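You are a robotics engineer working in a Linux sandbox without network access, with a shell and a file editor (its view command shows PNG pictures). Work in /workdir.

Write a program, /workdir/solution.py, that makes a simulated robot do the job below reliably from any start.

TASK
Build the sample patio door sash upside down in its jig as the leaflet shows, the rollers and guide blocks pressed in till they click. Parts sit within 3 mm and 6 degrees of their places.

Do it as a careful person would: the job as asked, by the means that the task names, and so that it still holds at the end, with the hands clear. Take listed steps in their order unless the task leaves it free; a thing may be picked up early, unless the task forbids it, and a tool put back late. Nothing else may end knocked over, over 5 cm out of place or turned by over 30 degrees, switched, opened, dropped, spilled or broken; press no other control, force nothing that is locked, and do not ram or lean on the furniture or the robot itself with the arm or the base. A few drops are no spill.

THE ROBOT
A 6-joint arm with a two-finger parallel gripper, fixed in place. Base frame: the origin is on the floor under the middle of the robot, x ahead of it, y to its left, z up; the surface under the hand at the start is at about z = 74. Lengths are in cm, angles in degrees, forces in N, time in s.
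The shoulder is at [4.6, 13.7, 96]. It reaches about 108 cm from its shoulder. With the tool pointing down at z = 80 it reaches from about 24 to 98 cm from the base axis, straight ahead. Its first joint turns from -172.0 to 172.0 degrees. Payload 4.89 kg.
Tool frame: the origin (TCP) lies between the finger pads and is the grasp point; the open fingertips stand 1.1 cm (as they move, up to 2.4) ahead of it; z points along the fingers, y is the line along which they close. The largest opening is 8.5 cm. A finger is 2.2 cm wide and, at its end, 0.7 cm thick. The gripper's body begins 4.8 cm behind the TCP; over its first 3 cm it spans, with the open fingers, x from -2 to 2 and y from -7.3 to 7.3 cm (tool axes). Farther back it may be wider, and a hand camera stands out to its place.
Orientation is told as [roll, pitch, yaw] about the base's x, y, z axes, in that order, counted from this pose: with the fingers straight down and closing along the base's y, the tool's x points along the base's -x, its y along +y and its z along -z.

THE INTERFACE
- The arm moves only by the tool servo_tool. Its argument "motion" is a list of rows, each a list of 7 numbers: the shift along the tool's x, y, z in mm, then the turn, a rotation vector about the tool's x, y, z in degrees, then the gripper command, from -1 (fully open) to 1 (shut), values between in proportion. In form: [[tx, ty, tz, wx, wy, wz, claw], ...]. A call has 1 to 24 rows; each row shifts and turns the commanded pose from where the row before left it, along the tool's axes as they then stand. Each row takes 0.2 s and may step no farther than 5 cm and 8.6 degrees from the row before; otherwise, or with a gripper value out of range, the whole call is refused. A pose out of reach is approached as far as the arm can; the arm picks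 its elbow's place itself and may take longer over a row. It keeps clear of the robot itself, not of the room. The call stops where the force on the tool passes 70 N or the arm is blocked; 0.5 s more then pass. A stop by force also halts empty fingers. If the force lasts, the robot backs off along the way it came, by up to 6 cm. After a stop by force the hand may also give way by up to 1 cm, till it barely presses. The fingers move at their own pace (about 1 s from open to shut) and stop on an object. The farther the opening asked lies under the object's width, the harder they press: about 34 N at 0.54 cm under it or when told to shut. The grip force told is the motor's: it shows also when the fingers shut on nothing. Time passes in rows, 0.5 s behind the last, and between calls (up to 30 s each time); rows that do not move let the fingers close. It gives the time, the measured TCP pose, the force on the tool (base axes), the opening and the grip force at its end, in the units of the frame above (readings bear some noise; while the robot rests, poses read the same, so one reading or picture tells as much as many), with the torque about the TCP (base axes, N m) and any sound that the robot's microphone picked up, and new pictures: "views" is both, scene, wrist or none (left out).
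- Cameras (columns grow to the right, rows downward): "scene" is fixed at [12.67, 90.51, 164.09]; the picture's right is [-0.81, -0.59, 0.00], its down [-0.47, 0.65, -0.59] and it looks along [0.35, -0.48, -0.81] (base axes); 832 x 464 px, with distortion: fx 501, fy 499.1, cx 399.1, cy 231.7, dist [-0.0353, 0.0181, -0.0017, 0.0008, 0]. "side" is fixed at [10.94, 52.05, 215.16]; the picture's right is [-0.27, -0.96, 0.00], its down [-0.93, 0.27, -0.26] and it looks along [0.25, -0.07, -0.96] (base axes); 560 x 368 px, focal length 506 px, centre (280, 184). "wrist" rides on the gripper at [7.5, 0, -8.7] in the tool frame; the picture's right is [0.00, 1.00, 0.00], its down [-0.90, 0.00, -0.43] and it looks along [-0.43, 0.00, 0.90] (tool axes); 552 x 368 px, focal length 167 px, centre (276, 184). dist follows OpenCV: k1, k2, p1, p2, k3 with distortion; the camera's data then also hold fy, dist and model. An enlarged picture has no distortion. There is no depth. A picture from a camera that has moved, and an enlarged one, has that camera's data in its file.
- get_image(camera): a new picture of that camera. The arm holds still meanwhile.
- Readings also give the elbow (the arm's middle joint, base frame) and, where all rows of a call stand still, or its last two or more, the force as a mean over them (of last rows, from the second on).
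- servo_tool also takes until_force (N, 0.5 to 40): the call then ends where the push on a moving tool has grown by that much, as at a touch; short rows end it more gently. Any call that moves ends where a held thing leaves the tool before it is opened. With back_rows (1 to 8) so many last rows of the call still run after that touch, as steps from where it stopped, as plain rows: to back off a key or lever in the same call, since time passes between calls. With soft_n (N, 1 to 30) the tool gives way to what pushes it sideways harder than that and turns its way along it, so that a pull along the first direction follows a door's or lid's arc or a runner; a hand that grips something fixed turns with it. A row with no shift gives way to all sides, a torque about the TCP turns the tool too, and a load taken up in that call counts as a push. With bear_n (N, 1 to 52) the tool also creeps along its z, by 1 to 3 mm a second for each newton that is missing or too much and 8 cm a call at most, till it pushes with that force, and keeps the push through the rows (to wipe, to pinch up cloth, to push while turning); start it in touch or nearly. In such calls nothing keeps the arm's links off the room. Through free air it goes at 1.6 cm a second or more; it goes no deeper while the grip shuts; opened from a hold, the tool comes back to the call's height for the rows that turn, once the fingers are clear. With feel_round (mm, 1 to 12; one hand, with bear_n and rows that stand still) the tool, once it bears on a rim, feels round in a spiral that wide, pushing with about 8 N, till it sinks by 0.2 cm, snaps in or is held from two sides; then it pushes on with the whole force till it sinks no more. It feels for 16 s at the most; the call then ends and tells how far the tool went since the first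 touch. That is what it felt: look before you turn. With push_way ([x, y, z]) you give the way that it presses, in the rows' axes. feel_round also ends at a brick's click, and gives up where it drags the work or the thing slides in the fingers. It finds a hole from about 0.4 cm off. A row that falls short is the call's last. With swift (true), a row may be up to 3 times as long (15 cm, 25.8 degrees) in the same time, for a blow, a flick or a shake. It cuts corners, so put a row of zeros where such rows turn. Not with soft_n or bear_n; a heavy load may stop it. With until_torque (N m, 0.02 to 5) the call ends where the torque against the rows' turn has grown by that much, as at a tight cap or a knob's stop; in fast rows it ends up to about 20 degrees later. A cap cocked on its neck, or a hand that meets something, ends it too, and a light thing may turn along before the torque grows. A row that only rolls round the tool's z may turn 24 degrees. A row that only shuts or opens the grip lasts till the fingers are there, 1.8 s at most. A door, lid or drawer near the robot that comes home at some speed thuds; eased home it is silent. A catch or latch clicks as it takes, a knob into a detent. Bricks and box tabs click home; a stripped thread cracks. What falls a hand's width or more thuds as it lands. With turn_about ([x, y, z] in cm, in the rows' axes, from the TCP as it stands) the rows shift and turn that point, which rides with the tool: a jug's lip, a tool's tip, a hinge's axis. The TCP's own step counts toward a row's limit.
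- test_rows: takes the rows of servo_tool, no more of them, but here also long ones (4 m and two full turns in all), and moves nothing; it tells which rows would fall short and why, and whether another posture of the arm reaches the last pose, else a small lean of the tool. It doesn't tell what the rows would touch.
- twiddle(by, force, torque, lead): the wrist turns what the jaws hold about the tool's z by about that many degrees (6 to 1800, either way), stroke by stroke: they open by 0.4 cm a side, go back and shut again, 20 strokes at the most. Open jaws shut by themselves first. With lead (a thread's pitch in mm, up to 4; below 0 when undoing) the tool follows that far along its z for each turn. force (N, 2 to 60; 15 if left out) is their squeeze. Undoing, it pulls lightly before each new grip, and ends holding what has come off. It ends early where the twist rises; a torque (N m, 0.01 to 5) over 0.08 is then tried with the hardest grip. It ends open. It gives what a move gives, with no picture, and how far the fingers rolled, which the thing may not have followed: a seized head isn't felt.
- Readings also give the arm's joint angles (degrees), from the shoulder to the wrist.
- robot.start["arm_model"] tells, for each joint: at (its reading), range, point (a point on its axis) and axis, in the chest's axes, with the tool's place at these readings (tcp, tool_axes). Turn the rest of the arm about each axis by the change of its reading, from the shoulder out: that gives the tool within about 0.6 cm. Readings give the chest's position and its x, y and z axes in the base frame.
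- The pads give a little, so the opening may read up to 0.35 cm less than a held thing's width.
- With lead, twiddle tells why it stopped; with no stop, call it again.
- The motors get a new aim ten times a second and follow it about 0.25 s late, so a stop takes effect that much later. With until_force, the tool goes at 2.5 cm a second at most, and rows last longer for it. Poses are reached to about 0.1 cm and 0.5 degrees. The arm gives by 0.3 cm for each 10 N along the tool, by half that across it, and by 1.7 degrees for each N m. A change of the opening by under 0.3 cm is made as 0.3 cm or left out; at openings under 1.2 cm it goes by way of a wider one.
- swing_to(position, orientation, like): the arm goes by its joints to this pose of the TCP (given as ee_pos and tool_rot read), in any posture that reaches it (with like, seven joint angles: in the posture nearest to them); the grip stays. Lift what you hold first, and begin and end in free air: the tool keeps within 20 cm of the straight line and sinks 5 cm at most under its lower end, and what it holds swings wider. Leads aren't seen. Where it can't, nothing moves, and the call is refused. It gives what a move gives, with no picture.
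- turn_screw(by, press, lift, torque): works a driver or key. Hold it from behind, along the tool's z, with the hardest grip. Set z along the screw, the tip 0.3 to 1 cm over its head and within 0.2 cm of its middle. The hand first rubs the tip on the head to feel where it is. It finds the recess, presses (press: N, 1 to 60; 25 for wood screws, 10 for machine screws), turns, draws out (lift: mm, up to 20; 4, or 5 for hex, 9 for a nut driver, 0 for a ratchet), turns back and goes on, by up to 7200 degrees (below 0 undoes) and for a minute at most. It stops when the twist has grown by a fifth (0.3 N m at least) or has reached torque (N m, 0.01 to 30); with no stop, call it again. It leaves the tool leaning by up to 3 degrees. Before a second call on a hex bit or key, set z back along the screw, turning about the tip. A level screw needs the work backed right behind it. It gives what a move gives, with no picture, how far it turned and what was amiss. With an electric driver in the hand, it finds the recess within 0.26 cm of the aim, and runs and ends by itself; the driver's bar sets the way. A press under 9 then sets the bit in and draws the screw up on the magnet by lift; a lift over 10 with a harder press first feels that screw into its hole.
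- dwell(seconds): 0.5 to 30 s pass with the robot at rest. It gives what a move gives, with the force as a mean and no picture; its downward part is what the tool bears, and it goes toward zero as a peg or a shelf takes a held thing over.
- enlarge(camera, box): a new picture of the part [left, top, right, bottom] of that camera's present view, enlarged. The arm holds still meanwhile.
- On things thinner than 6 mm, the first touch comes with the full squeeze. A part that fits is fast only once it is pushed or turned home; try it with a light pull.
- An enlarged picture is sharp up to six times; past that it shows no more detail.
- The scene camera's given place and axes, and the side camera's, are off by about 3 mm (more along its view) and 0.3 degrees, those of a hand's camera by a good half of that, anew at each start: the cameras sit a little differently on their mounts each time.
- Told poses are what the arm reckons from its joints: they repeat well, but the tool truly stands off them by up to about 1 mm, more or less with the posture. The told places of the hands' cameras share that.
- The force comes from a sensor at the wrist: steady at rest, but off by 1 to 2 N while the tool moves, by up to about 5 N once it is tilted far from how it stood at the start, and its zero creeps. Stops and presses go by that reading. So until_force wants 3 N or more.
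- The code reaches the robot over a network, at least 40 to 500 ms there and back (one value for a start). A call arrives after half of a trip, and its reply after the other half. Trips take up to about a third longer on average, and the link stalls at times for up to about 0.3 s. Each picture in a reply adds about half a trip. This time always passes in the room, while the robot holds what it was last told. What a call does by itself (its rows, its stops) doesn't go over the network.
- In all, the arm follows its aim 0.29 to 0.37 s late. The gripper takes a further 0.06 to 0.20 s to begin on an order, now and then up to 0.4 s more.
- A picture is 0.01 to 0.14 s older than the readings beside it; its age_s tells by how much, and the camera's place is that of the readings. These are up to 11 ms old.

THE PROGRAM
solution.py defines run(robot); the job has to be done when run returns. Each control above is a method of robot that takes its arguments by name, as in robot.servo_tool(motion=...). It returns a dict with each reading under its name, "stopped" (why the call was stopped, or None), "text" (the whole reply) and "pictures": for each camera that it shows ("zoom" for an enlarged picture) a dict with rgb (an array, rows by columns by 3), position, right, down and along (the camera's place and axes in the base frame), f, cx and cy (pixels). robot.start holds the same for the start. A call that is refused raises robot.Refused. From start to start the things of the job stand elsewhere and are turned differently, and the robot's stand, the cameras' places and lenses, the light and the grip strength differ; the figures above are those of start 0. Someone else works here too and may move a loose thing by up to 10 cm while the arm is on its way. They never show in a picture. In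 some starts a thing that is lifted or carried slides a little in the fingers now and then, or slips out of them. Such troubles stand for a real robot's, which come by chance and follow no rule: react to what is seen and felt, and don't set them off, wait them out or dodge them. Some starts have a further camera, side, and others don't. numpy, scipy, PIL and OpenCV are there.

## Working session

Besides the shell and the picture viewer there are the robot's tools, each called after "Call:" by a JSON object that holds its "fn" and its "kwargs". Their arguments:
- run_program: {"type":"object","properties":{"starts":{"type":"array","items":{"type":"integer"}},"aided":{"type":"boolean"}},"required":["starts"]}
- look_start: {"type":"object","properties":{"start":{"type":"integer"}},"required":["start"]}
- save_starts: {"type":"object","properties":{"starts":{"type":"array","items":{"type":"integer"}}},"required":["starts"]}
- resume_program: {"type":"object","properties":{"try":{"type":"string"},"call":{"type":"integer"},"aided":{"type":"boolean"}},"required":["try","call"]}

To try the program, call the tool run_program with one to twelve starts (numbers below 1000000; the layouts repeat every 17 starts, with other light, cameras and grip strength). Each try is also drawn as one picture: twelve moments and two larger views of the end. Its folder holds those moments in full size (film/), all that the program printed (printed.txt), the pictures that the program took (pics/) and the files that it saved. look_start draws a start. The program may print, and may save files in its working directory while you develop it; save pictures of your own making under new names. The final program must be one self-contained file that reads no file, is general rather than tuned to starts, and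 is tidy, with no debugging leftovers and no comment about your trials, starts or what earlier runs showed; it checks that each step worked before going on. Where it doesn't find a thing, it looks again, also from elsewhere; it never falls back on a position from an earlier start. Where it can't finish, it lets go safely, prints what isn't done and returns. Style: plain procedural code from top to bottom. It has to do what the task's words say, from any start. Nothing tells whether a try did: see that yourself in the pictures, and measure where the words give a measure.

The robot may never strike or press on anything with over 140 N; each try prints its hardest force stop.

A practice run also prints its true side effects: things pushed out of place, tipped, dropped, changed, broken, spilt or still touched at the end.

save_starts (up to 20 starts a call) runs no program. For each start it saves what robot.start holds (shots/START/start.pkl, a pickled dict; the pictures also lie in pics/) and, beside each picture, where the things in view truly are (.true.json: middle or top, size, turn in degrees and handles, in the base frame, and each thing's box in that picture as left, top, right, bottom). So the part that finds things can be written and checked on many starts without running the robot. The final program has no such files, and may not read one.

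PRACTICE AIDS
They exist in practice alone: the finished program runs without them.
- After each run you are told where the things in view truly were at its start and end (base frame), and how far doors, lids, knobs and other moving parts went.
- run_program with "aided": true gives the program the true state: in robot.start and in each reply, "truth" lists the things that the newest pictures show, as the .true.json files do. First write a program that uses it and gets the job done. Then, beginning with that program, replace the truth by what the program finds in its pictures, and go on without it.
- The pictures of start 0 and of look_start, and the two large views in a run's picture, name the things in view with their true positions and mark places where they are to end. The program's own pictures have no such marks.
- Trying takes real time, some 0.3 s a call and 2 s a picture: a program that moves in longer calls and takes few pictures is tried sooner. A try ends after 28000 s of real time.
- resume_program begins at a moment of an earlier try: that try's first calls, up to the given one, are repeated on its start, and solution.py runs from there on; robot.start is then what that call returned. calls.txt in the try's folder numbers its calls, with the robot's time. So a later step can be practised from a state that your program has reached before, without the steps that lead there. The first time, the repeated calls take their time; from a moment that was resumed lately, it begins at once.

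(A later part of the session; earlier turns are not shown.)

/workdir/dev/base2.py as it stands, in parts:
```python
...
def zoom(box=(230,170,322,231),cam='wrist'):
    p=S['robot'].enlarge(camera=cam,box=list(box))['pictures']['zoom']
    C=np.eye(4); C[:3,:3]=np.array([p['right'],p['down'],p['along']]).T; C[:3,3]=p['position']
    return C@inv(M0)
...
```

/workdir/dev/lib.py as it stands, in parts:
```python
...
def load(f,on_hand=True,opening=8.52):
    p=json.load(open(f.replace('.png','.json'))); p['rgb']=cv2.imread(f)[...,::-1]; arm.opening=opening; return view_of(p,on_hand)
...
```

```bash
cd /workdir && sed -n '1,/scene calib/p' runs/050_start6/o.txt | grep -vE 'alt |cand' | tail -22 | sed -e 's/  */ /g' | cut -c1-190; python3 - <<'EOF'
import glob,json,cv2,numpy as np
fs=[f for f in sorted(glob.glob('/workdir/runs/050_start6/pics/*zoom.json')) if json.load(open(f))['position'][2]>150]
print(fs)
cv2.imwrite('/tmp/a.png',np.hstack([cv2.resize(cv2.imread(f[:-4]+'png'),(720,402)) for f in fs[-2:]]))
EOF
```

```text
[24] locate pane 8 [59.14 58.43 83.61] [ 4.5 -5.9 -71. ] cover -0.02 q 0.34 680 merit 0.00 ERR [ 1.64 12.63 0.51] yaw -71.0/-170.0 tilt 7.4/90
[24] servo 11 [0.15 0.31] t321.3 [64.93, 45.88, 104.37] [0.1, -0.3, 0.0] F[0.4, 0.2, -0.5] w0.0 
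[24] servo 4 [0.12 0.22] t323.0 [69.02, 40.1, 102.76] [15.7, 10.7, 1.7] F[-0.4, -0.2, 0.8] w0.0 
[24] servo 8 [0.13 0.18] t325.3 [62.26, 55.75, 102.66] [-27.6, -7.4, 1.9] F[-0.3, 2.6, -1.3] w0.0 
[24] servo 8 [0.12 0.3 ] t327.8 [50.22, 45.8, 106.44] [0.1, -35.3, 0.0] F[-0.7, 2.8, -1.7] w0.0 
[24] servo 9 [0.11 0.32] t330.3 [64.99, 32.48, 102.25] [35.1, -0.3, 0.1] F[-0.6, -0.7, 0.6] w0.0 
[25] locate pane 5 [57.51 45.81 83.12] [ 90.5 72.3 -169.2] cover 0.38 q 0.64 992 merit 0.24 ERR [0.01 0.01 0.02] yaw -169.2/-170.0 tilt 89.8/90
[25] survey: missing [] [('stile', 'ERR [-0.71 -0.04 -0.11] yaw 89.7/90.0 tilt 0.0/4'), ('stile', 'ERR [-1.11 0.04 -0.11] yaw -90.2/-90.0 tilt 0.0/9')]
[25] DUMP 176 pane
[25] STEP pane pane 12.27 pick [60.14 39.33 87.64] [155.8 42.2 -96.5] place [58.49 37.78 90.75] [180. -45. 90.] 0.60 0.00 True
[25] servo 1 [0.1 0.43] t333.0 [65.0, 32.48, 102.25] [35.0, -0.4, 0.2] F[-0.3, -0.6, 0.8] w2.6 
[26] servo 13 [0.08 0.28] t336.2 [63.22, 33.5, 93.73] [23.9, -42.3, 83.8] F[0.4, -1.8, 2.7] w2.6 
[26] servo 3 [0.09 0.22] t337.4 [63.22, 33.51, 93.74] [23.9, -42.2, 83.7] F[0.4, -1.6, 2.2] w2.6 
[26] servo 19 {'until_force': 8} [0.1 0.22] t341.9 [60.18, 39.42, 87.67] [23.9, -42.2, 83.7] F[0.2, -2.3, 2.6] w2.6 
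[26] servo 1 [0.1 0.15] t343.3 [60.16, 39.41, 87.69] [24.1, -42.1, 83.6] F[-0.4, -2.0, 3.0] w0.59 
[26] servo 4 [0.1 0.37] t344.8 [60.09, 39.42, 90.65] [23.8, -42.0, 83.8] F[0.4, -2.2, 0.6] w0.59 
[26] servo 1 [0.13 0.31] t345.7 [58.19, 37.75, 91.5] [23.8, -42.1, 83.7] F[1.0, -1.6, 1.6] w0.59 
[26] servo 4 {'until_force': 12} [0.1 0.22] t348.9 [53.63, 34.67, 93.11] [27.5, -40.0, 77.3] F[0.6, -1.4, 0.3] w0.59 
[26] servo 24 [0.07 0.41] t354.4 [52.85, 33.56, 104.04] [31.1, 33.4, -36.0] F[0.2, 0.0, 0.2] w0.59 
[26] servo 13 [0.13 0.28] t357.6 [58.44, 37.89, 105.52] [0.4, 45.1, -89.7] F[0.4, -0.4, 0.7] w0.59 
[26] servo 3 [0.09 0.27] t358.9 [58.51, 37.85, 105.59] [0.2, 44.8, -90.0] F[0.3, 0.0, 0.7] w0.59 
[27] scene calibration [-0. -0.01 0.02 0.17 -0.04 0. ] 0.79 54
['/workdir/runs/050_start6/pics/222_zoom.json', '/workdir/runs/050_start6/pics/228_zoom.json']
```

View /tmp/a.png

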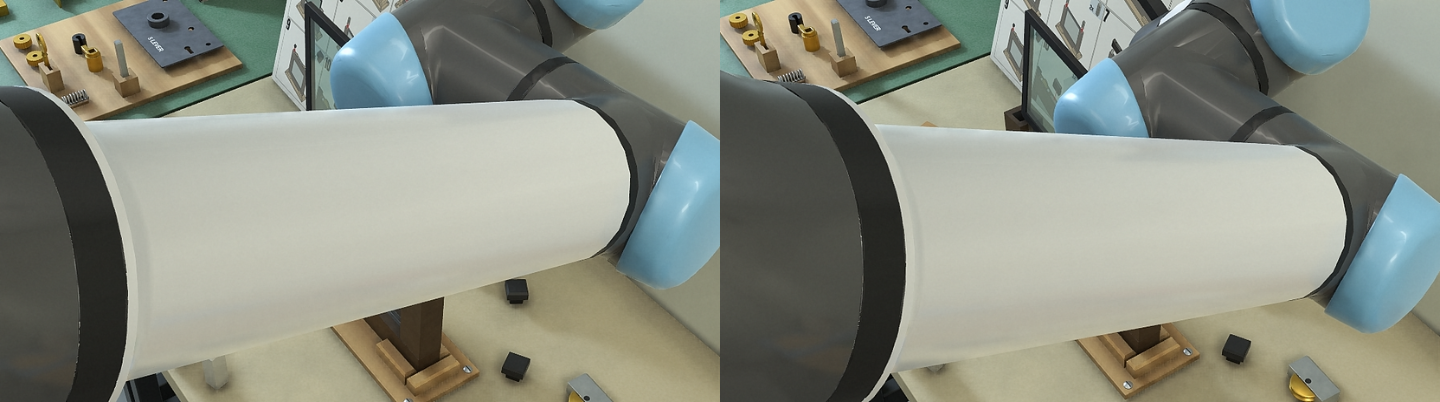

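```bash
cd /workdir; wc -l src/*.py; cat src/f_task.py
```

```text
  145 src/a_geometry.py
   87 src/a_parts.py
  256 src/b_arm.py
  176 src/c_vision.py
  486 src/d_survey.py
  230 src/e_grasp.py
  577 src/f_task.py
 1957 total


# ---------------------------------------------------------------- the steps of the leaflet

def step_of(name, kind, place, bases, depth, yaw=0):
    """place is the part's middle in the jig, bases what it goes into or onto, and depth how far."""
    return Record(name=name, kind=kind, place=frame(place, (0, 0, yaw)), bases=bases, depth=depth, clicks=kind in (ROLLER, GUIDE))


STEPS = [
    step_of('head rail', HEAD_RAIL, (0, 0, 2.4), ['jig'], 1.65),
    step_of('first lower peg', PEG, (-SOCKET, 0, 3.9), ['head rail'], 2.6),
    step_of('second lower peg', PEG, (SOCKET, 0, 3.9), ['head rail'], 2.6),
    step_of('first stile', STILE, (-SOCKET, 0, 10), ['head rail'], 2.4),
    step_of('second stile', STILE, (SOCKET, 0, 10), ['head rail'], 2.4, 180),
    step_of('pane', PANE, (0, 0, 9.9), ['first stile', 'second stile'], 12.8),
    step_of('first upper peg', PEG, (-SOCKET, 0, 15.9), ['first stile'], 2.6),
    step_of('second upper peg', PEG, (SOCKET, 0, 15.9), ['second stile'], 2.6),
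    step_of('roller rail', ROLLER_RAIL, (0, 0, 18.2), ['first stile', 'second stile'], 2.4),
    step_of('first roller', ROLLER, (-ROLLER_POCKET, 0, 19.9), ['roller rail'], 2.35),
    step_of('second roller', ROLLER, (ROLLER_POCKET, 0, 19.9), ['roller rail'], 2.35),
    step_of('first guide block', GUIDE, (-SOCKET, 0, 20.3), ['roller rail'], 1.2),
    step_of('second guide block', GUIDE, (SOCKET, 0, 20.3), ['roller rail'], 1.2),
    step_of('dust seal', SEAL, (0, 0, 20.4), ['roller rail'], 1.2),
]
FITTINGS = {step.name: step for step in STEPS if step.bases == ['roller rail']}
HOVER = 2.0


def goal_of(step):
    """Where a part belongs, going by where the things that take it really stand."""
    bases = [world.built[name] for name in step.bases]
    if len(bases) == 1:
        return bases[0].pose @ inv(bases[0].place) @ step.place
    ends = np.array([base.pose[:3, 3] for base in bases])
    yaw = np.degrees(np.arctan2(*(ends[1] - ends[0])[1::-1]))
    return frame(ends.mean(0) + [0, 0, step.place[2, 3] - bases[0].place[2, 3]], (0, 0, yaw))


def goals_of(step):
    """The goal in all its equal turns; a small part may also be let go when it is short of its seat."""
    shorts = np.arange(0, step.depth - 0.55, 0.3) if step.name in FITTINGS else [0]
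    return [Record(pose=raised(goal_of(step), short) @ turn, turn=turn, short=short,
                   rise=step.depth - short + HOVER, cost=1.5 * short, final=True)
            for turn in step.kind.alike for short in shorts]


# ---------------------------------------------------------------- taking and putting down

def close_ups(thing):
    """Pictures of a part near the fingers, taken at rest. They also tell where the tool is."""
    settle(arm.aim)
    if thing.kind is STILE:
        views = [photo(3, apply(thing.pose, (0, 0, z))) for z in (-5, 5)]
    else:
        views = [photo(3, thing.pose[:3, 3] - [0, 0, 1]) if thing.kind.half[0] < 3 else photo()]
    arm.aim = views[-1].tool
    return views


def identify(thing):
    """Takes a close look at a loose part. Tells whether it lies as was thought."""
    views = close_ups(thing)
    fits = [fit_pose(thing, pose, views, FLAT, (0.5, 0.3, 0.15)) for pose in flips(thing.kind, thing.pose, 0.7)]
    fit = max(fits, key=lambda fit: fit.evidence * (1.15 if fit is fits[0] else 1))
    note('look', thing.kind.name, show(fit.pose), np.array([f.evidence for f in fits]).round(), float(fit.quality), fit.count, 'shift', np.array(apart(fit.pose, thing.pose)), versus(thing, fit.pose))  #DEV
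    if fit.quality < (0.45 if thing.kind.half.max() > 3 else 0.38) or fit.count < 10:
        world.things = others(thing)
        raise Trouble(f'the {thing.kind.name} is not where it was')
    as_thought = fit is fits[0] and (apart(fit.pose, thing.pose) < (0.6, 8)).all()
    thing.pose = fit.pose
    return as_thought


def pick(plan):
    """Takes a part and lifts it. Does not where a close look calls for another plan."""
    thing = plan.thing
    set_opening(plan.width + plan.play)
    travel(standoff(thing.kind, thing.pose, thing.pose @ plan.tool, plan.width))
    if not (thing.kind is PANE and world.by_edge or identify(thing)):
        return False
    tool = thing.pose @ plan.tool
    above = standoff(thing.kind, thing.pose, tool, plan.width)
    arrived = settle(above) and move(tool, step=0.5, until_force=8)
    if arrived:
        set_opening(0)
    widest = max(plan.width, 2 * extent(inv(plan.tool) @ thing.kind.bulk)[1])
    if not (arrived and plan.width - 0.35 - 1.6 * (plan.skew > 0) < arm.opening < widest + 0.35):
        world.failed_grips.append(tool)
        set_opening(plan.width + plan.play)
        move(above)
        raise Trouble(f'the fingers did not get {"hold of" if arrived else "through to"} the {thing.kind.name}')
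    arm.hold = arm.grip = inv(plan.tool)
    arm.load, arm.contact, arm.down, arm.snapped = thing, apply(arm.grip, plan.contact), -tool[2, :3], False
    if not move(raised(arm.aim, lift_of(thing)), step=0.75):
        raise Trouble(f'the {thing.kind.name} did not come up')
    return True


def face_view(pane):
    """A picture of the held pane from the fixed camera, in a list, since the hand's camera sees it edge on."""
    base = min((t for t in world.things if t.kind in (JIG, HOLDER)), key=lambda t: apart(t.pose, pane.pose)[0])
    view = scene_photo((pane.pose + base.pose)[:3, 3] / 2 + [0, 0, 2], 38)
    return [view] if calibrate_scene(view, [t for t in others(pane) if apart(t.pose, base.pose)[0] < 16]) else []


def fit_held(views, wide=False):
    """Fits the held part to pictures. It may have slid between the pads, and where it fits badly or wide is set, turned.

    A guide block or the seal shows too little of itself to tell more than its shift to the side.
    """
    load, pivot = arm.load, arm.aim @ frame(arm.contact)
    small = load.kind in (GUIDE, SEAL)

    def fit_from(x, z, angle):
        freedom = (0.05, 0.01, 0, 0, 0, 0) if small else (0.2, 0.04, 0.15, 0.1, 2 if angle else 0.4, 0.3)
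        pose = pivot @ frame((x, 0, z), (0, angle, 0)) @ inv(pivot) @ load.pose
        return fit_pose(load, pose, views, freedom, (0.4, 0.25, 0.12, 0.08, 0.05)[small:], pivot)

    near = list(itertools.product((-0.5, 0, 0.5), [0] if small else (0, 0.4, 0.9)))
    far = [length * arm.down[::2] for length in np.arange(0.9, 1.5 + 2 * (fingertip(arm.opening) - arm.contact[2]), 0.4)]
    fit = fit_from(0, 0, 0)
    for shifts, angles, gain, enough in ((near, [0], 0.06, 0.68 + wide), (far, [0], 0.1, 0.45 + wide),
                                         (near + far, (-12, -5, 5, 12), 0.06, 0.5), (near, range(-90, 91, 6), 0.15, 0)):
        slid = max((fit_from(*shift, angle) for shift in shifts for angle in angles), key=lambda fit: fit.quality * (fit.count > 12))
        note('  alt', float(fit.quality), float(slid.quality), np.array(apart(fit.pose, slid.pose)), versus(load, slid.pose))  #DEV
        fit = slid if slid.quality > fit.quality + gain else fit
        if small or fit.quality > enough:
            break
    change = inv(pivot) @ fit.pose @ inv(load.pose) @ pivot  #DEV
    note('hold', load.kind.name, change[:3, 3], turn_of(change), float(fit.quality), fit.count, versus(load, fit.pose), 'prior', versus(load, load.pose)[:26])  #DEV
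    return fit


def measure_hold(wide=False, sag=0):
    """Finds how the part lies in the fingers now, if it hangs lower by sag. Gives the pictures from the hand's camera."""
    load = arm.load
    load.pose = arm.aim @ arm.hold
    views = close_ups(load)
    faces = face_view(load) if load.kind is PANE else []
    if faces or load.kind is not PANE:
        load.pose = raised(arm.aim @ arm.grip, -sag)
        load.pose = fit_held(views + faces, wide).pose
    arm.hold = inv(arm.aim) @ load.pose
    return views


def release(play=1.2):
    """Opens the fingers, lifts them off whatever they touch and draws them back from the part."""
    thing, width = arm.load, arm.opening
    thing.pose, arm.load = arm.aim @ arm.hold, None
    set_opening(width + play)
    move(raised(arm.aim, 0.6), raised(arm.aim, 0.6), standoff(thing.kind, thing.pose, raised(arm.aim, 0.6), width), step=1)


def put_down(rest, square=True):
    """Sets the held part on the bench. It is measured first if it is held square."""
    thing = arm.load
    travel(raised(rest.pose, rest.rise) @ inv(arm.hold))
    if square:
        measure_hold()
    seat = rest.pose @ inv(arm.hold)
    settle(raised(seat, rest.rise - 0.9))
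    move(raised(seat, -0.4), step=0.2, until_force=4)
    release(1.2 if square else 2)
    thing.pose = rest.pose
    identify(thing)


# ---------------------------------------------------------------- fitting a part

TRIALS = [(0, 0, 0), (0, 0, 0), (0.15, 0, 0), (-0.15, 0, 0), (0, 0.15, 0), (0, -0.15, 0), (0, 0, 1), (0, 0, -1),
          (0.15, 0.15, 0), (-0.15, -0.15, 0), (0.15, -0.15, 0), (-0.15, 0.15, 0)]


def height_over(pose):
    return arm.reply['ee_pos'][2] - pose[2, 3]


def line_up(step, turn, trial, views):
    """Measures what takes the held part, and brings that over its place. Gives the tool's pose at the seat."""
    for base in (world.built[name] for name in step.bases):
        fit = fit_pose(base, base.pose, views, (0.03, 0.03, 0, 0, 0, 0.1), (0.25, 0.12, 0.08))
        note('base', base.kind.name, (fit.pose - base.pose)[:3, 3], apart(fit.pose, base.pose)[1], float(fit.quality), fit.count, versus(base, fit.pose))  #DEV
        if fit.quality > 0.4 and camera_of(views[0])[2, 2] < -0.5:
            base.pose = fit.pose
    seat = goal_of(step) @ frame((*trial[:2], 0), (0, 0, trial[2])) @ turn @ inv(arm.hold)
    if not usable([raised(seat, step.depth - 0.6)], hand_boxes(arm.opening), obstacles(), 0)[0]:
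        raise Trouble(f'the {step.name} has slid too far in the fingers')
    move(raised(seat, step.depth + 1.5))
    settle(raised(seat, step.depth + 0.8))
    return seat


def enter(step, seat):
    """Lowers the held part into the mouth of its place. Tells whether it went in."""
    move(raised(seat, step.depth - 0.6), step=0.125, until_force=5)
    note('ENTRY', step.name, step.depth - height_over(seat))  #DEV
    if step.kind is not PANE or height_over(seat) > step.depth - 0.35:
        return height_over(seat) < step.depth - 0.35
    # A pane that catches by a corner turns between the pads before the wrist feels it.
    move(raised(seat, step.depth - 1.8), step=0.25, until_force=5)
    arm.load.pose = arm.aim @ arm.hold
    faces = face_view(arm.load)
    return not faces or apart(fit_held(faces, wide=True).pose, arm.load.pose)[1] < 3


def insert(step, goal):
    """Leads the held part into its place and lets go of it."""
    travel(raised(goal.pose, goal.rise) @ inv(arm.hold))
    sag = 0
    for count, trial in enumerate(TRIALS):
        seat = line_up(step, goal.turn, trial, measure_hold(count % 2, sag))
        if enter(step, seat):
            move(raised(seat, goal.short or -0.2), step=0.5 if step.depth > 5 else 0.25, until_force=10)
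            note('MISS', height_over(seat), 'short', goal.short)  #DEV
            if height_over(seat) < max(min(1.2, step.depth - 0.7), goal.short + 0.25):
                release()
                return
        if step.kind in (GUIDE, SEAL):
            sag = np.clip(sag + height_over(seat) - step.depth, 0, 0.8)
        move(raised(seat, step.depth + 1.5), step=0.75)
    raise Trouble(f'the {step.name} would not go in')


def hand_over(spot, yaws):
    """The tool with its shut fingertips on a spot on top of the sash, in the yaw and lean that are easiest to get to."""
    axis = unit(np.cross(spot[:3, 3] - arm.shoulder, [0, 0, 1]))
    leans = np.repeat([0, 5, 10, 15], len(yaws))
    tools = np.array([frame(turn=axis * lean) @ spot @ turned(z=yaw) @ POINTING_DOWN for lean, yaw in zip(leans, itertools.cycle(yaws))])
    for tool in tools:
        corners = np.c_[rectangle(1.1, 0.7), np.zeros(4)] @ tool[:3, :3].T
        touching = corners[corners[:, 2] < corners[:, 2].min() + 0.04].mean(0)
        tool[:3, 3] = spot[:3, 3] - fingertip(0) * tool[:3, 2] - touching * [0.7, 0.7, 1]
    swing = np.abs(joints_for(tools)[0] - joints_for(arm.aim)[0]).max(1)
    good = joints_for(tools)[1] & usable(raised(tools, 3.5), hand_boxes(0), obstacles(), 0.3)
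    return tools[(swing + 40 * leans + 2000 * ~good).argmin()]


def press(step, thing):
    """Pushes a part home with the shut fingertips, and feels whether it is at its seat."""
    rail = step.kind in (HEAD_RAIL, ROLLER_RAIL)
    set_opening(0)
    for x in (-8.6, 8.6) if rail else (0,):
        top = hand_over(goal_of(step) @ frame((x, 0, step.kind.half[2])), (90, -90) if rail else (0, 180))
        above = raised(top, max(thing.pose[2, 3] - goal_of(step)[2, 3], 0) + 2)
        travel(above)
        settle(above)
        move(raised(top, -0.6), step=0.2, until_force=7)
        note('PRESS', step.name, 7, height_over(top), show(top))  #DEV
        for force in (20, 32, 40) if step.clicks and -0.4 < height_over(top) < 0.5 else ():
            if not arm.snapped:
                move(raised(top, -2), step=0.15, until_force=force)
                note('PRESS', step.name, force, height_over(top), arm.snapped)  #DEV
        height = height_over(top)
        move(raised(top, max(height, 0) + 2.5))
    if not -0.3 < height < 0.22:
        raise Trouble(f'the {step.name} is not at its seat')
    thing.pose = goal_of(step)


def slide(pane, shift):
    """Bears on the middle of a lying pane with the shut fingertips, slides it along and looks where it has got to."""
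    top = hand_over(frame(pane.pose[:3, 3] + [0, 0, PANE.half[1]]), (0, 90, 180, 270))
    set_opening(0)
    travel(raised(top, 3.5))
    move(raised(top, -1), step=0.2, until_force=4)
    strokes = int(norm(shift) / 11) + 1
    for _ in range(strokes):
        send(line(arm.aim, frame(shift / strokes) @ arm.aim, 0.5), dict(bear_n=6, until_force=20))
        arm.aim = arm.told
    move(raised(arm.aim, 1), raised(arm.aim, 12))
    pane.pose = frame(shift) @ settled(PANE, pane.pose)
    pane.pose = fit_pose(pane, pane.pose, close_ups(pane), FLAT, (2, 1, 0.5)).pose
    identify(pane)


def count_as_built(step, thing):
    """Counts a step as done. A fitting that gave no click is looked at from the side."""
    thing.built, thing.place, world.built[step.name] = True, step.place, thing
    world.things = others(thing) + [thing]
    if step.name in FITTINGS and not (step.clicks and arm.snapped):
        check_fittings()


def side_views(spot):
    """Two pictures of a spot on the sash from the robot's side, which show how high things stand."""
    views = [look_from(spot + world.bench[:3, :3] @ [-18, side, 12], spot, 0) for side in (-9, 9)]
    return [view for view in views if view]


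def fit_in_place(step, thing, views, heights):
    """Fits a part at some heights over its seat, by the edges that an empty place would not show as well."""
    goal = goal_of(step)
    mouth = goal @ box((-13, 13), (-2, 2), (-20, min(step.depth, 2.6) + 0.25 - step.kind.half[2]))
    fit = max((fit_pose(thing, raised(goal, height), views, (0.05, 0.05, 0.1, 0.5, 0.5, 0.5), (0.3, 0.2, 0.12), masks=[mouth])
               for height in heights), key=lambda fit: fit.evidence)
    note('in place?', step.name, (fit.pose - goal)[:3, 3], turn_of(inv(goal) @ fit.pose), float(fit.quality), fit.count, versus(thing, fit.pose))  #DEV
    return fit


def check_fittings():
    """Looks whether the sash stands upright with all that was put into its roller rail at its seat."""
    top = apply(world.built['roller rail'].pose, (0, 0, ROLLER_RAIL.half[2]))
    views = side_views(top)
    if right_sash(views):
        views = side_views(top)
    for name in [name for name in FITTINGS if name in world.built]:
        thing = world.built[name]
        fit = fit_in_place(FITTINGS[name], thing, views, [0])
        if views and (fit.quality < 0.45 or fit.pose[2, 3] > thing.pose[2, 3] + 0.25):
            world.things = others(world.built.pop(name))
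            raise Trouble(f'the {name} is not at its seat')


def finish(step, thing):
    """Sees that a part is in its place, presses it home where that is needed, and counts it as built."""
    thing.pose = goal_of(step)
    views = close_ups(thing)
    fit = max((fit_pose(thing, raised(thing.pose, height), views, (0.05, 0.05, 0.2, 0.5, 0.5, 0.5), (0.3, 0.2, 0.12, 0.08))
               for height in (0, 0.5, 1)), key=lambda fit: fit.quality)
    note('placed', step.name, (fit.pose - thing.pose)[:3, 3], turn_of(inv(thing.pose) @ fit.pose), float(fit.quality), fit.count, versus(thing, fit.pose))  #DEV
    if step.clicks or fit.quality < 0.5 or not same_pose(step.kind, fit.pose, thing.pose, 0.25, 2 if step.kind.half[0] < 3 else 1):
        thing.pose = fit.pose
        press(step, thing)
    else:
        thing.pose = fit_pose(thing, thing.pose, views, (0.05, 0.05, 0, 0, 0, 0.5), (0.3, 0.12, 0.08)).pose
    count_as_built(step, thing)


def loose_parts():
    return [thing for thing in world.things if not thing.built and thing.kind not in (HOLDER, LEAFLET)]


def shifting_plan(thing):
    """The best way to bring a part to where it can be taken better, or None. A part is lifted twice at most for that."""
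    if thing.kind is PANE:
        return min(sliding_plans(thing), key=lambda plan: plan.cost, default=None) if world.by_edge else None
    plan = first_with_a_way(shifting_plans(thing)) if thing.shifts < 2 else None
    thing.shifts += plan is not None
    return plan


def plan_for(step):
    """The best next grip for a step. Of several parts it prefers the one that the sash will hem in most."""
    loose = [thing for thing in loose_parts() if thing.kind is step.kind]
    if not loose:
        raise Trouble(f'no {step.kind.name} was found')
    later = [cost_later(thing.kind, thing.pose) * (len(loose) > 1) for thing in loose]
    plans = []
    for planner in (direct_plans, regrip_plans):
        for thing, hemmed in zip(loose, later):
            for plan in planner(thing, goals_of(step)):
                plan.cost += max(later) - hemmed
                plans.append(plan)
        best = first_with_a_way(plans)
        if best and best.cost < HOPELESS:
            break
    parts = loose_parts()
    gaps = clearance(np.array([t.pose @ t.kind.bulk[None] for t in parts]), np.array([t.pose @ t.kind.bulk for t in loose]), 8)
    for k in np.argsort(gaps)[:(gaps < 8).sum()]:
        best = best or shifting_plan(parts[k])
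    if best is None:
        raise Trouble(f'there is no way to take the {step.name}')
    return best


def plan_for_room():
    """A plan to shift a part that could not be taken from where it is once the sash stands, or None."""
    for thing in loose_parts():
        if thing.kind is not STILE and cost_later(thing.kind, thing.pose) == HOPELESS:
            plan = shifting_plan(thing)
            if plan:
                return plan
    return None


def work_on(step):
    """Moves a part on by one grip: to its place, or to where it can be taken better."""
    world.by_edge = step.kind is PANE and any(thing.kind is PANE and abs(thing.pose[2, 1]) > 0.1 for thing in world.things)
    plan = (step.name == 'first stile' and plan_for_room()) or plan_for(step)
    if plan.slide is not None:
        note('SLIDE', show(plan.thing.pose), plan.slide, float(plan.cost))  #DEV
        return slide(plan.thing, plan.slide)
    note('STEP', step.name, plan.thing.kind.name, float(plan.cost), 'pick', show(plan.thing.pose @ plan.tool), 'place', show(plan.goal.pose @ plan.tool), plan.width, plan.skew, plan.goal.final)  #DEV
    if not pick(plan):
        return
    if plan.goal.final:
        insert(step, plan.goal)
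        finish(step, plan.thing)
    else:
        put_down(plan.goal, square=not plan.skew)


# ---------------------------------------------------------------- recovering

SURVEY_SHIFTS = (0, 4, -4)


def search_all(views):
    for kinds in ([HOLDER], [HEAD_RAIL, ROLLER_RAIL, PANE, STILE], [PEG, ROLLER, GUIDE, SEAL]):
        search(kinds, views)
    find_fallen(views)


def survey(shift):
    """Looks over the bench, forgets the loose things that have gone and finds those that are missing."""
    views = survey_views(shift)
    if right_sash(views):
        raise Trouble('the sash had tipped')
    for thing in world.things:
        if not thing.built and thing.kind is not LEAFLET:
            fit = fit_pose(thing, thing.pose, views, FLAT, (0.3, 0.2))
            thing.pose, thing.quality = fit.pose, fit.quality
            if fit.quality < .6: note('   refit', thing.kind.name, float(fit.quality), versus(thing, fit.pose))  #DEV
    world.things = [t for t in world.things if t.built or t.kind is LEAFLET or t.quality > 0.5]
    search_all(views)
    note('survey: missing', [k.name for k, _ in STOCK if missing(k)], [(t.kind.name, versus(t, t.pose)) for t in world.things if off(t)])  #DEV


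def right_sash(views):
    """Pushes the sash upright with the fingers if it has tipped against the side of the jig. Tells whether it had."""
    top = world.built.get('roller rail') or world.built.get('pane')
    if top is None:
        return False
    foot = world.jig.pose @ frame((0, 0, 0.8))
    fits = [fit_pose(top, foot @ turned(x=lean) @ inv(foot) @ top.pose, views, (0, 0.1, 0.1, 3, 0, 0), (0.8, 0.4, 0.2), foot)
            for lean in (0, -5, 5, -10, 10)]
    leaning = max(fits, key=lambda fit: fit.evidence).pose
    note('lean', apart(leaning, top.pose), np.array([f.evidence for f in fits]), versus(top, leaning))  #DEV
    if apart(leaning, top.pose)[1] < 2.5:
        return False
    grip = frame((0, 0, top.kind.half[2]))
    upright = raised(hand_over(top.pose @ grip, (0, 180)), -2.8)
    between = frame(0.6 * ((leaning - top.pose) @ grip)[:3, 3] * [1, 1, 0]) @ upright
    set_opening(FULL_OPENING)
    travel(raised(between, 7))
    if move(between, upright, step=0.5, until_force=10):
        for opening in np.linspace(7, 2 * top.kind.half[1] + 0.4, 5):
            set_opening(opening)
        set_opening(5)
    move(raised(arm.aim, 7))
    return True


def look_in_place(step):
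    """Looks whether a part that is not on the bench has got into its place, and if so finishes the step."""
    thing = part_of(step.kind, goal_of(step))
    views = side_views(apply(thing.pose, (0, 0, step.kind.half[2])))
    fit = fit_in_place(step, thing, views, np.arange(0, min(step.depth, 2.4), 0.4))
    if fit.quality > 0.45:
        thing.pose, arm.snapped = fit.pose, False
        press(step, thing)
        count_as_built(step, thing)


def lay_aside():
    """Puts the held part on the bench, whichever way it can be put down with the grip that it has."""
    thing = arm.load
    move(raised(arm.aim, 3), step=1, until_force=12)
    measure_hold(wide=True)
    for rest in sorted(resting_places(thing), key=lambda rest: rest.cost + (rest.pose @ inv(arm.hold))[2, 2] * 10):
        tool = rest.pose @ inv(arm.hold)
        if (usable([tool], hand_boxes(arm.opening + 1.2), obstacles(), 0.05)[0]
                and route(arm.aim, raised(tool, rest.rise), carried_boxes(), obstacles())):
            return put_down(rest)
    raise Trouble(f'there is no place to put the {thing.kind.name} down')


def lower_and_release():
    move(raised(arm.aim, world.top - lowest(arm.aim @ carried_boxes())), step=0.5, until_force=4)
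    release()


def withdraw():
    """Raises the empty hand above all that is on the bench."""
    rise = max(world.top + 24 - arm.aim[2, 3], 4)
    inward = unit((arm.shoulder - arm.aim[:3, 3]) * [1, 1, 0])
    for shift in ([0, 0, rise], inward * 8 + [0, 0, rise], inward * 16 + [0, 0, rise], [0, 0, 4]):
        if joints_for(frame(shift) @ arm.aim)[1][0] and route(arm.aim, frame(shift) @ arm.aim, carried_boxes(), obstacles()):
            return travel(frame(shift) @ arm.aim)


def recover(step, count):
    if arm.load and count > 4:
        lower_and_release()
    if arm.load:
        lay_aside()
    withdraw()
    survey(SURVEY_SHIFTS[count % 3])
    if missing(step.kind):
        look_in_place(step)


# ---------------------------------------------------------------- the job

def look_around():
    """Finds the bench, the leaflet, the jig and the parts."""
    world.bench = find_bench(world.whole_view)
    unknown = [box((9, 24), (-5, 42), (0, 15)), box((13, 24), (-5, 42), (0, 31)), box((-24, 24), (-42, 42), (0, 15))]
    world.keep_out = np.concatenate([keep_out_around(world.bench), world.bench @ np.array(unknown)])
    for shift in SURVEY_SHIFTS:
        views = survey_views(shift)
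        world.things = find_leaflet(views)
        if world.things:
            search([JIG], views)
        if not missing(JIG):
            break
    else:
        raise Trouble('the leaflet and the jig were not found')
    world.leaflet, world.jig = world.things
    world.built['jig'] = world.jig
    world.jig.built, world.jig.place = True, np.eye(4)
    middle = world.jig.pose[:3, 3]
    calibrate(views + [view for view in (look_from(middle + [0, 0, 28], middle, yaw) for yaw in (-100, -15, 70, 155)) if view])
    world.top = world.bench[2, 3] = world.jig.pose[2, 3]
    world.bench = refine_bench(views)
    world.keep_out = keep_out_around(world.bench)
    search_all(views)
    world.upset = any(missing(kind) for kind, _ in STOCK)


def steps_left():
    return [step for step in STEPS if step.name not in world.built]


def build():
    """Does the steps in their order. After a trouble it looks over the bench again."""
    turns, troubles = collections.Counter(), collections.Counter()
    while steps_left():
        step = steps_left()[0]
        turns[step.name] += 1
        if turns[step.name] > 30 or troubles[step.name] > 7:
            raise Trouble(f'the {step.name} could not be brought to its place')
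        try:
            if world.upset:
                recover(step, troubles[step.name] - 1)
                world.upset = False
            else:
                work_on(step)
        except Trouble as trouble:
            print(f'At the {step.name}: {trouble}.')
            note('TROUBLE', trouble)  #DEV
            troubles[step.name] += 1
            world.upset = True
        dump(step.name + ' built' * (step.name in world.built) + ' upset' * world.upset)  #DEV


def stand_down():
    """Lets go of what is held, on the bench if that can be done, and takes the hand away."""
    for action in (lay_aside, lower_and_release, withdraw):
        try:
            if arm.load or action is withdraw:
                action()
        except (Trouble, robot.Refused) as trouble:
            print('While clearing away:', trouble)


def run(the_robot):
    global robot
    robot = the_robot
    robot = Counted(the_robot)  #DEV
    vars(arm).update(reply=robot.start, claw=-1.0, opening=FULL_OPENING, load=None, snapped=False,
                     mount_error=np.eye(4), shoulder=np.array([6.0, 0, 96]))
    arm.whole_view = view_of(robot.start['pictures']['wrist'], True)
    arm.aim = arm.whole_view.tool
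    vars(world).update(top=74.0, scene_error=np.eye(4), things=[], built={}, failed_grips=[], upset=False, by_edge=False)
    world.whole_view = view_of(robot.start['pictures']['scene'], False)
    for kind, _ in STOCK[2:]:
        kind.grips = grips_of(kind)
    try:
        look_around()
        build()
    except (Trouble, robot.Refused) as trouble:
        print('Stopped:', trouble)
    stand_down()
    print('Not done: ' + ', '.join(step.name for step in steps_left()) if steps_left() else 'The sash is built.')
```

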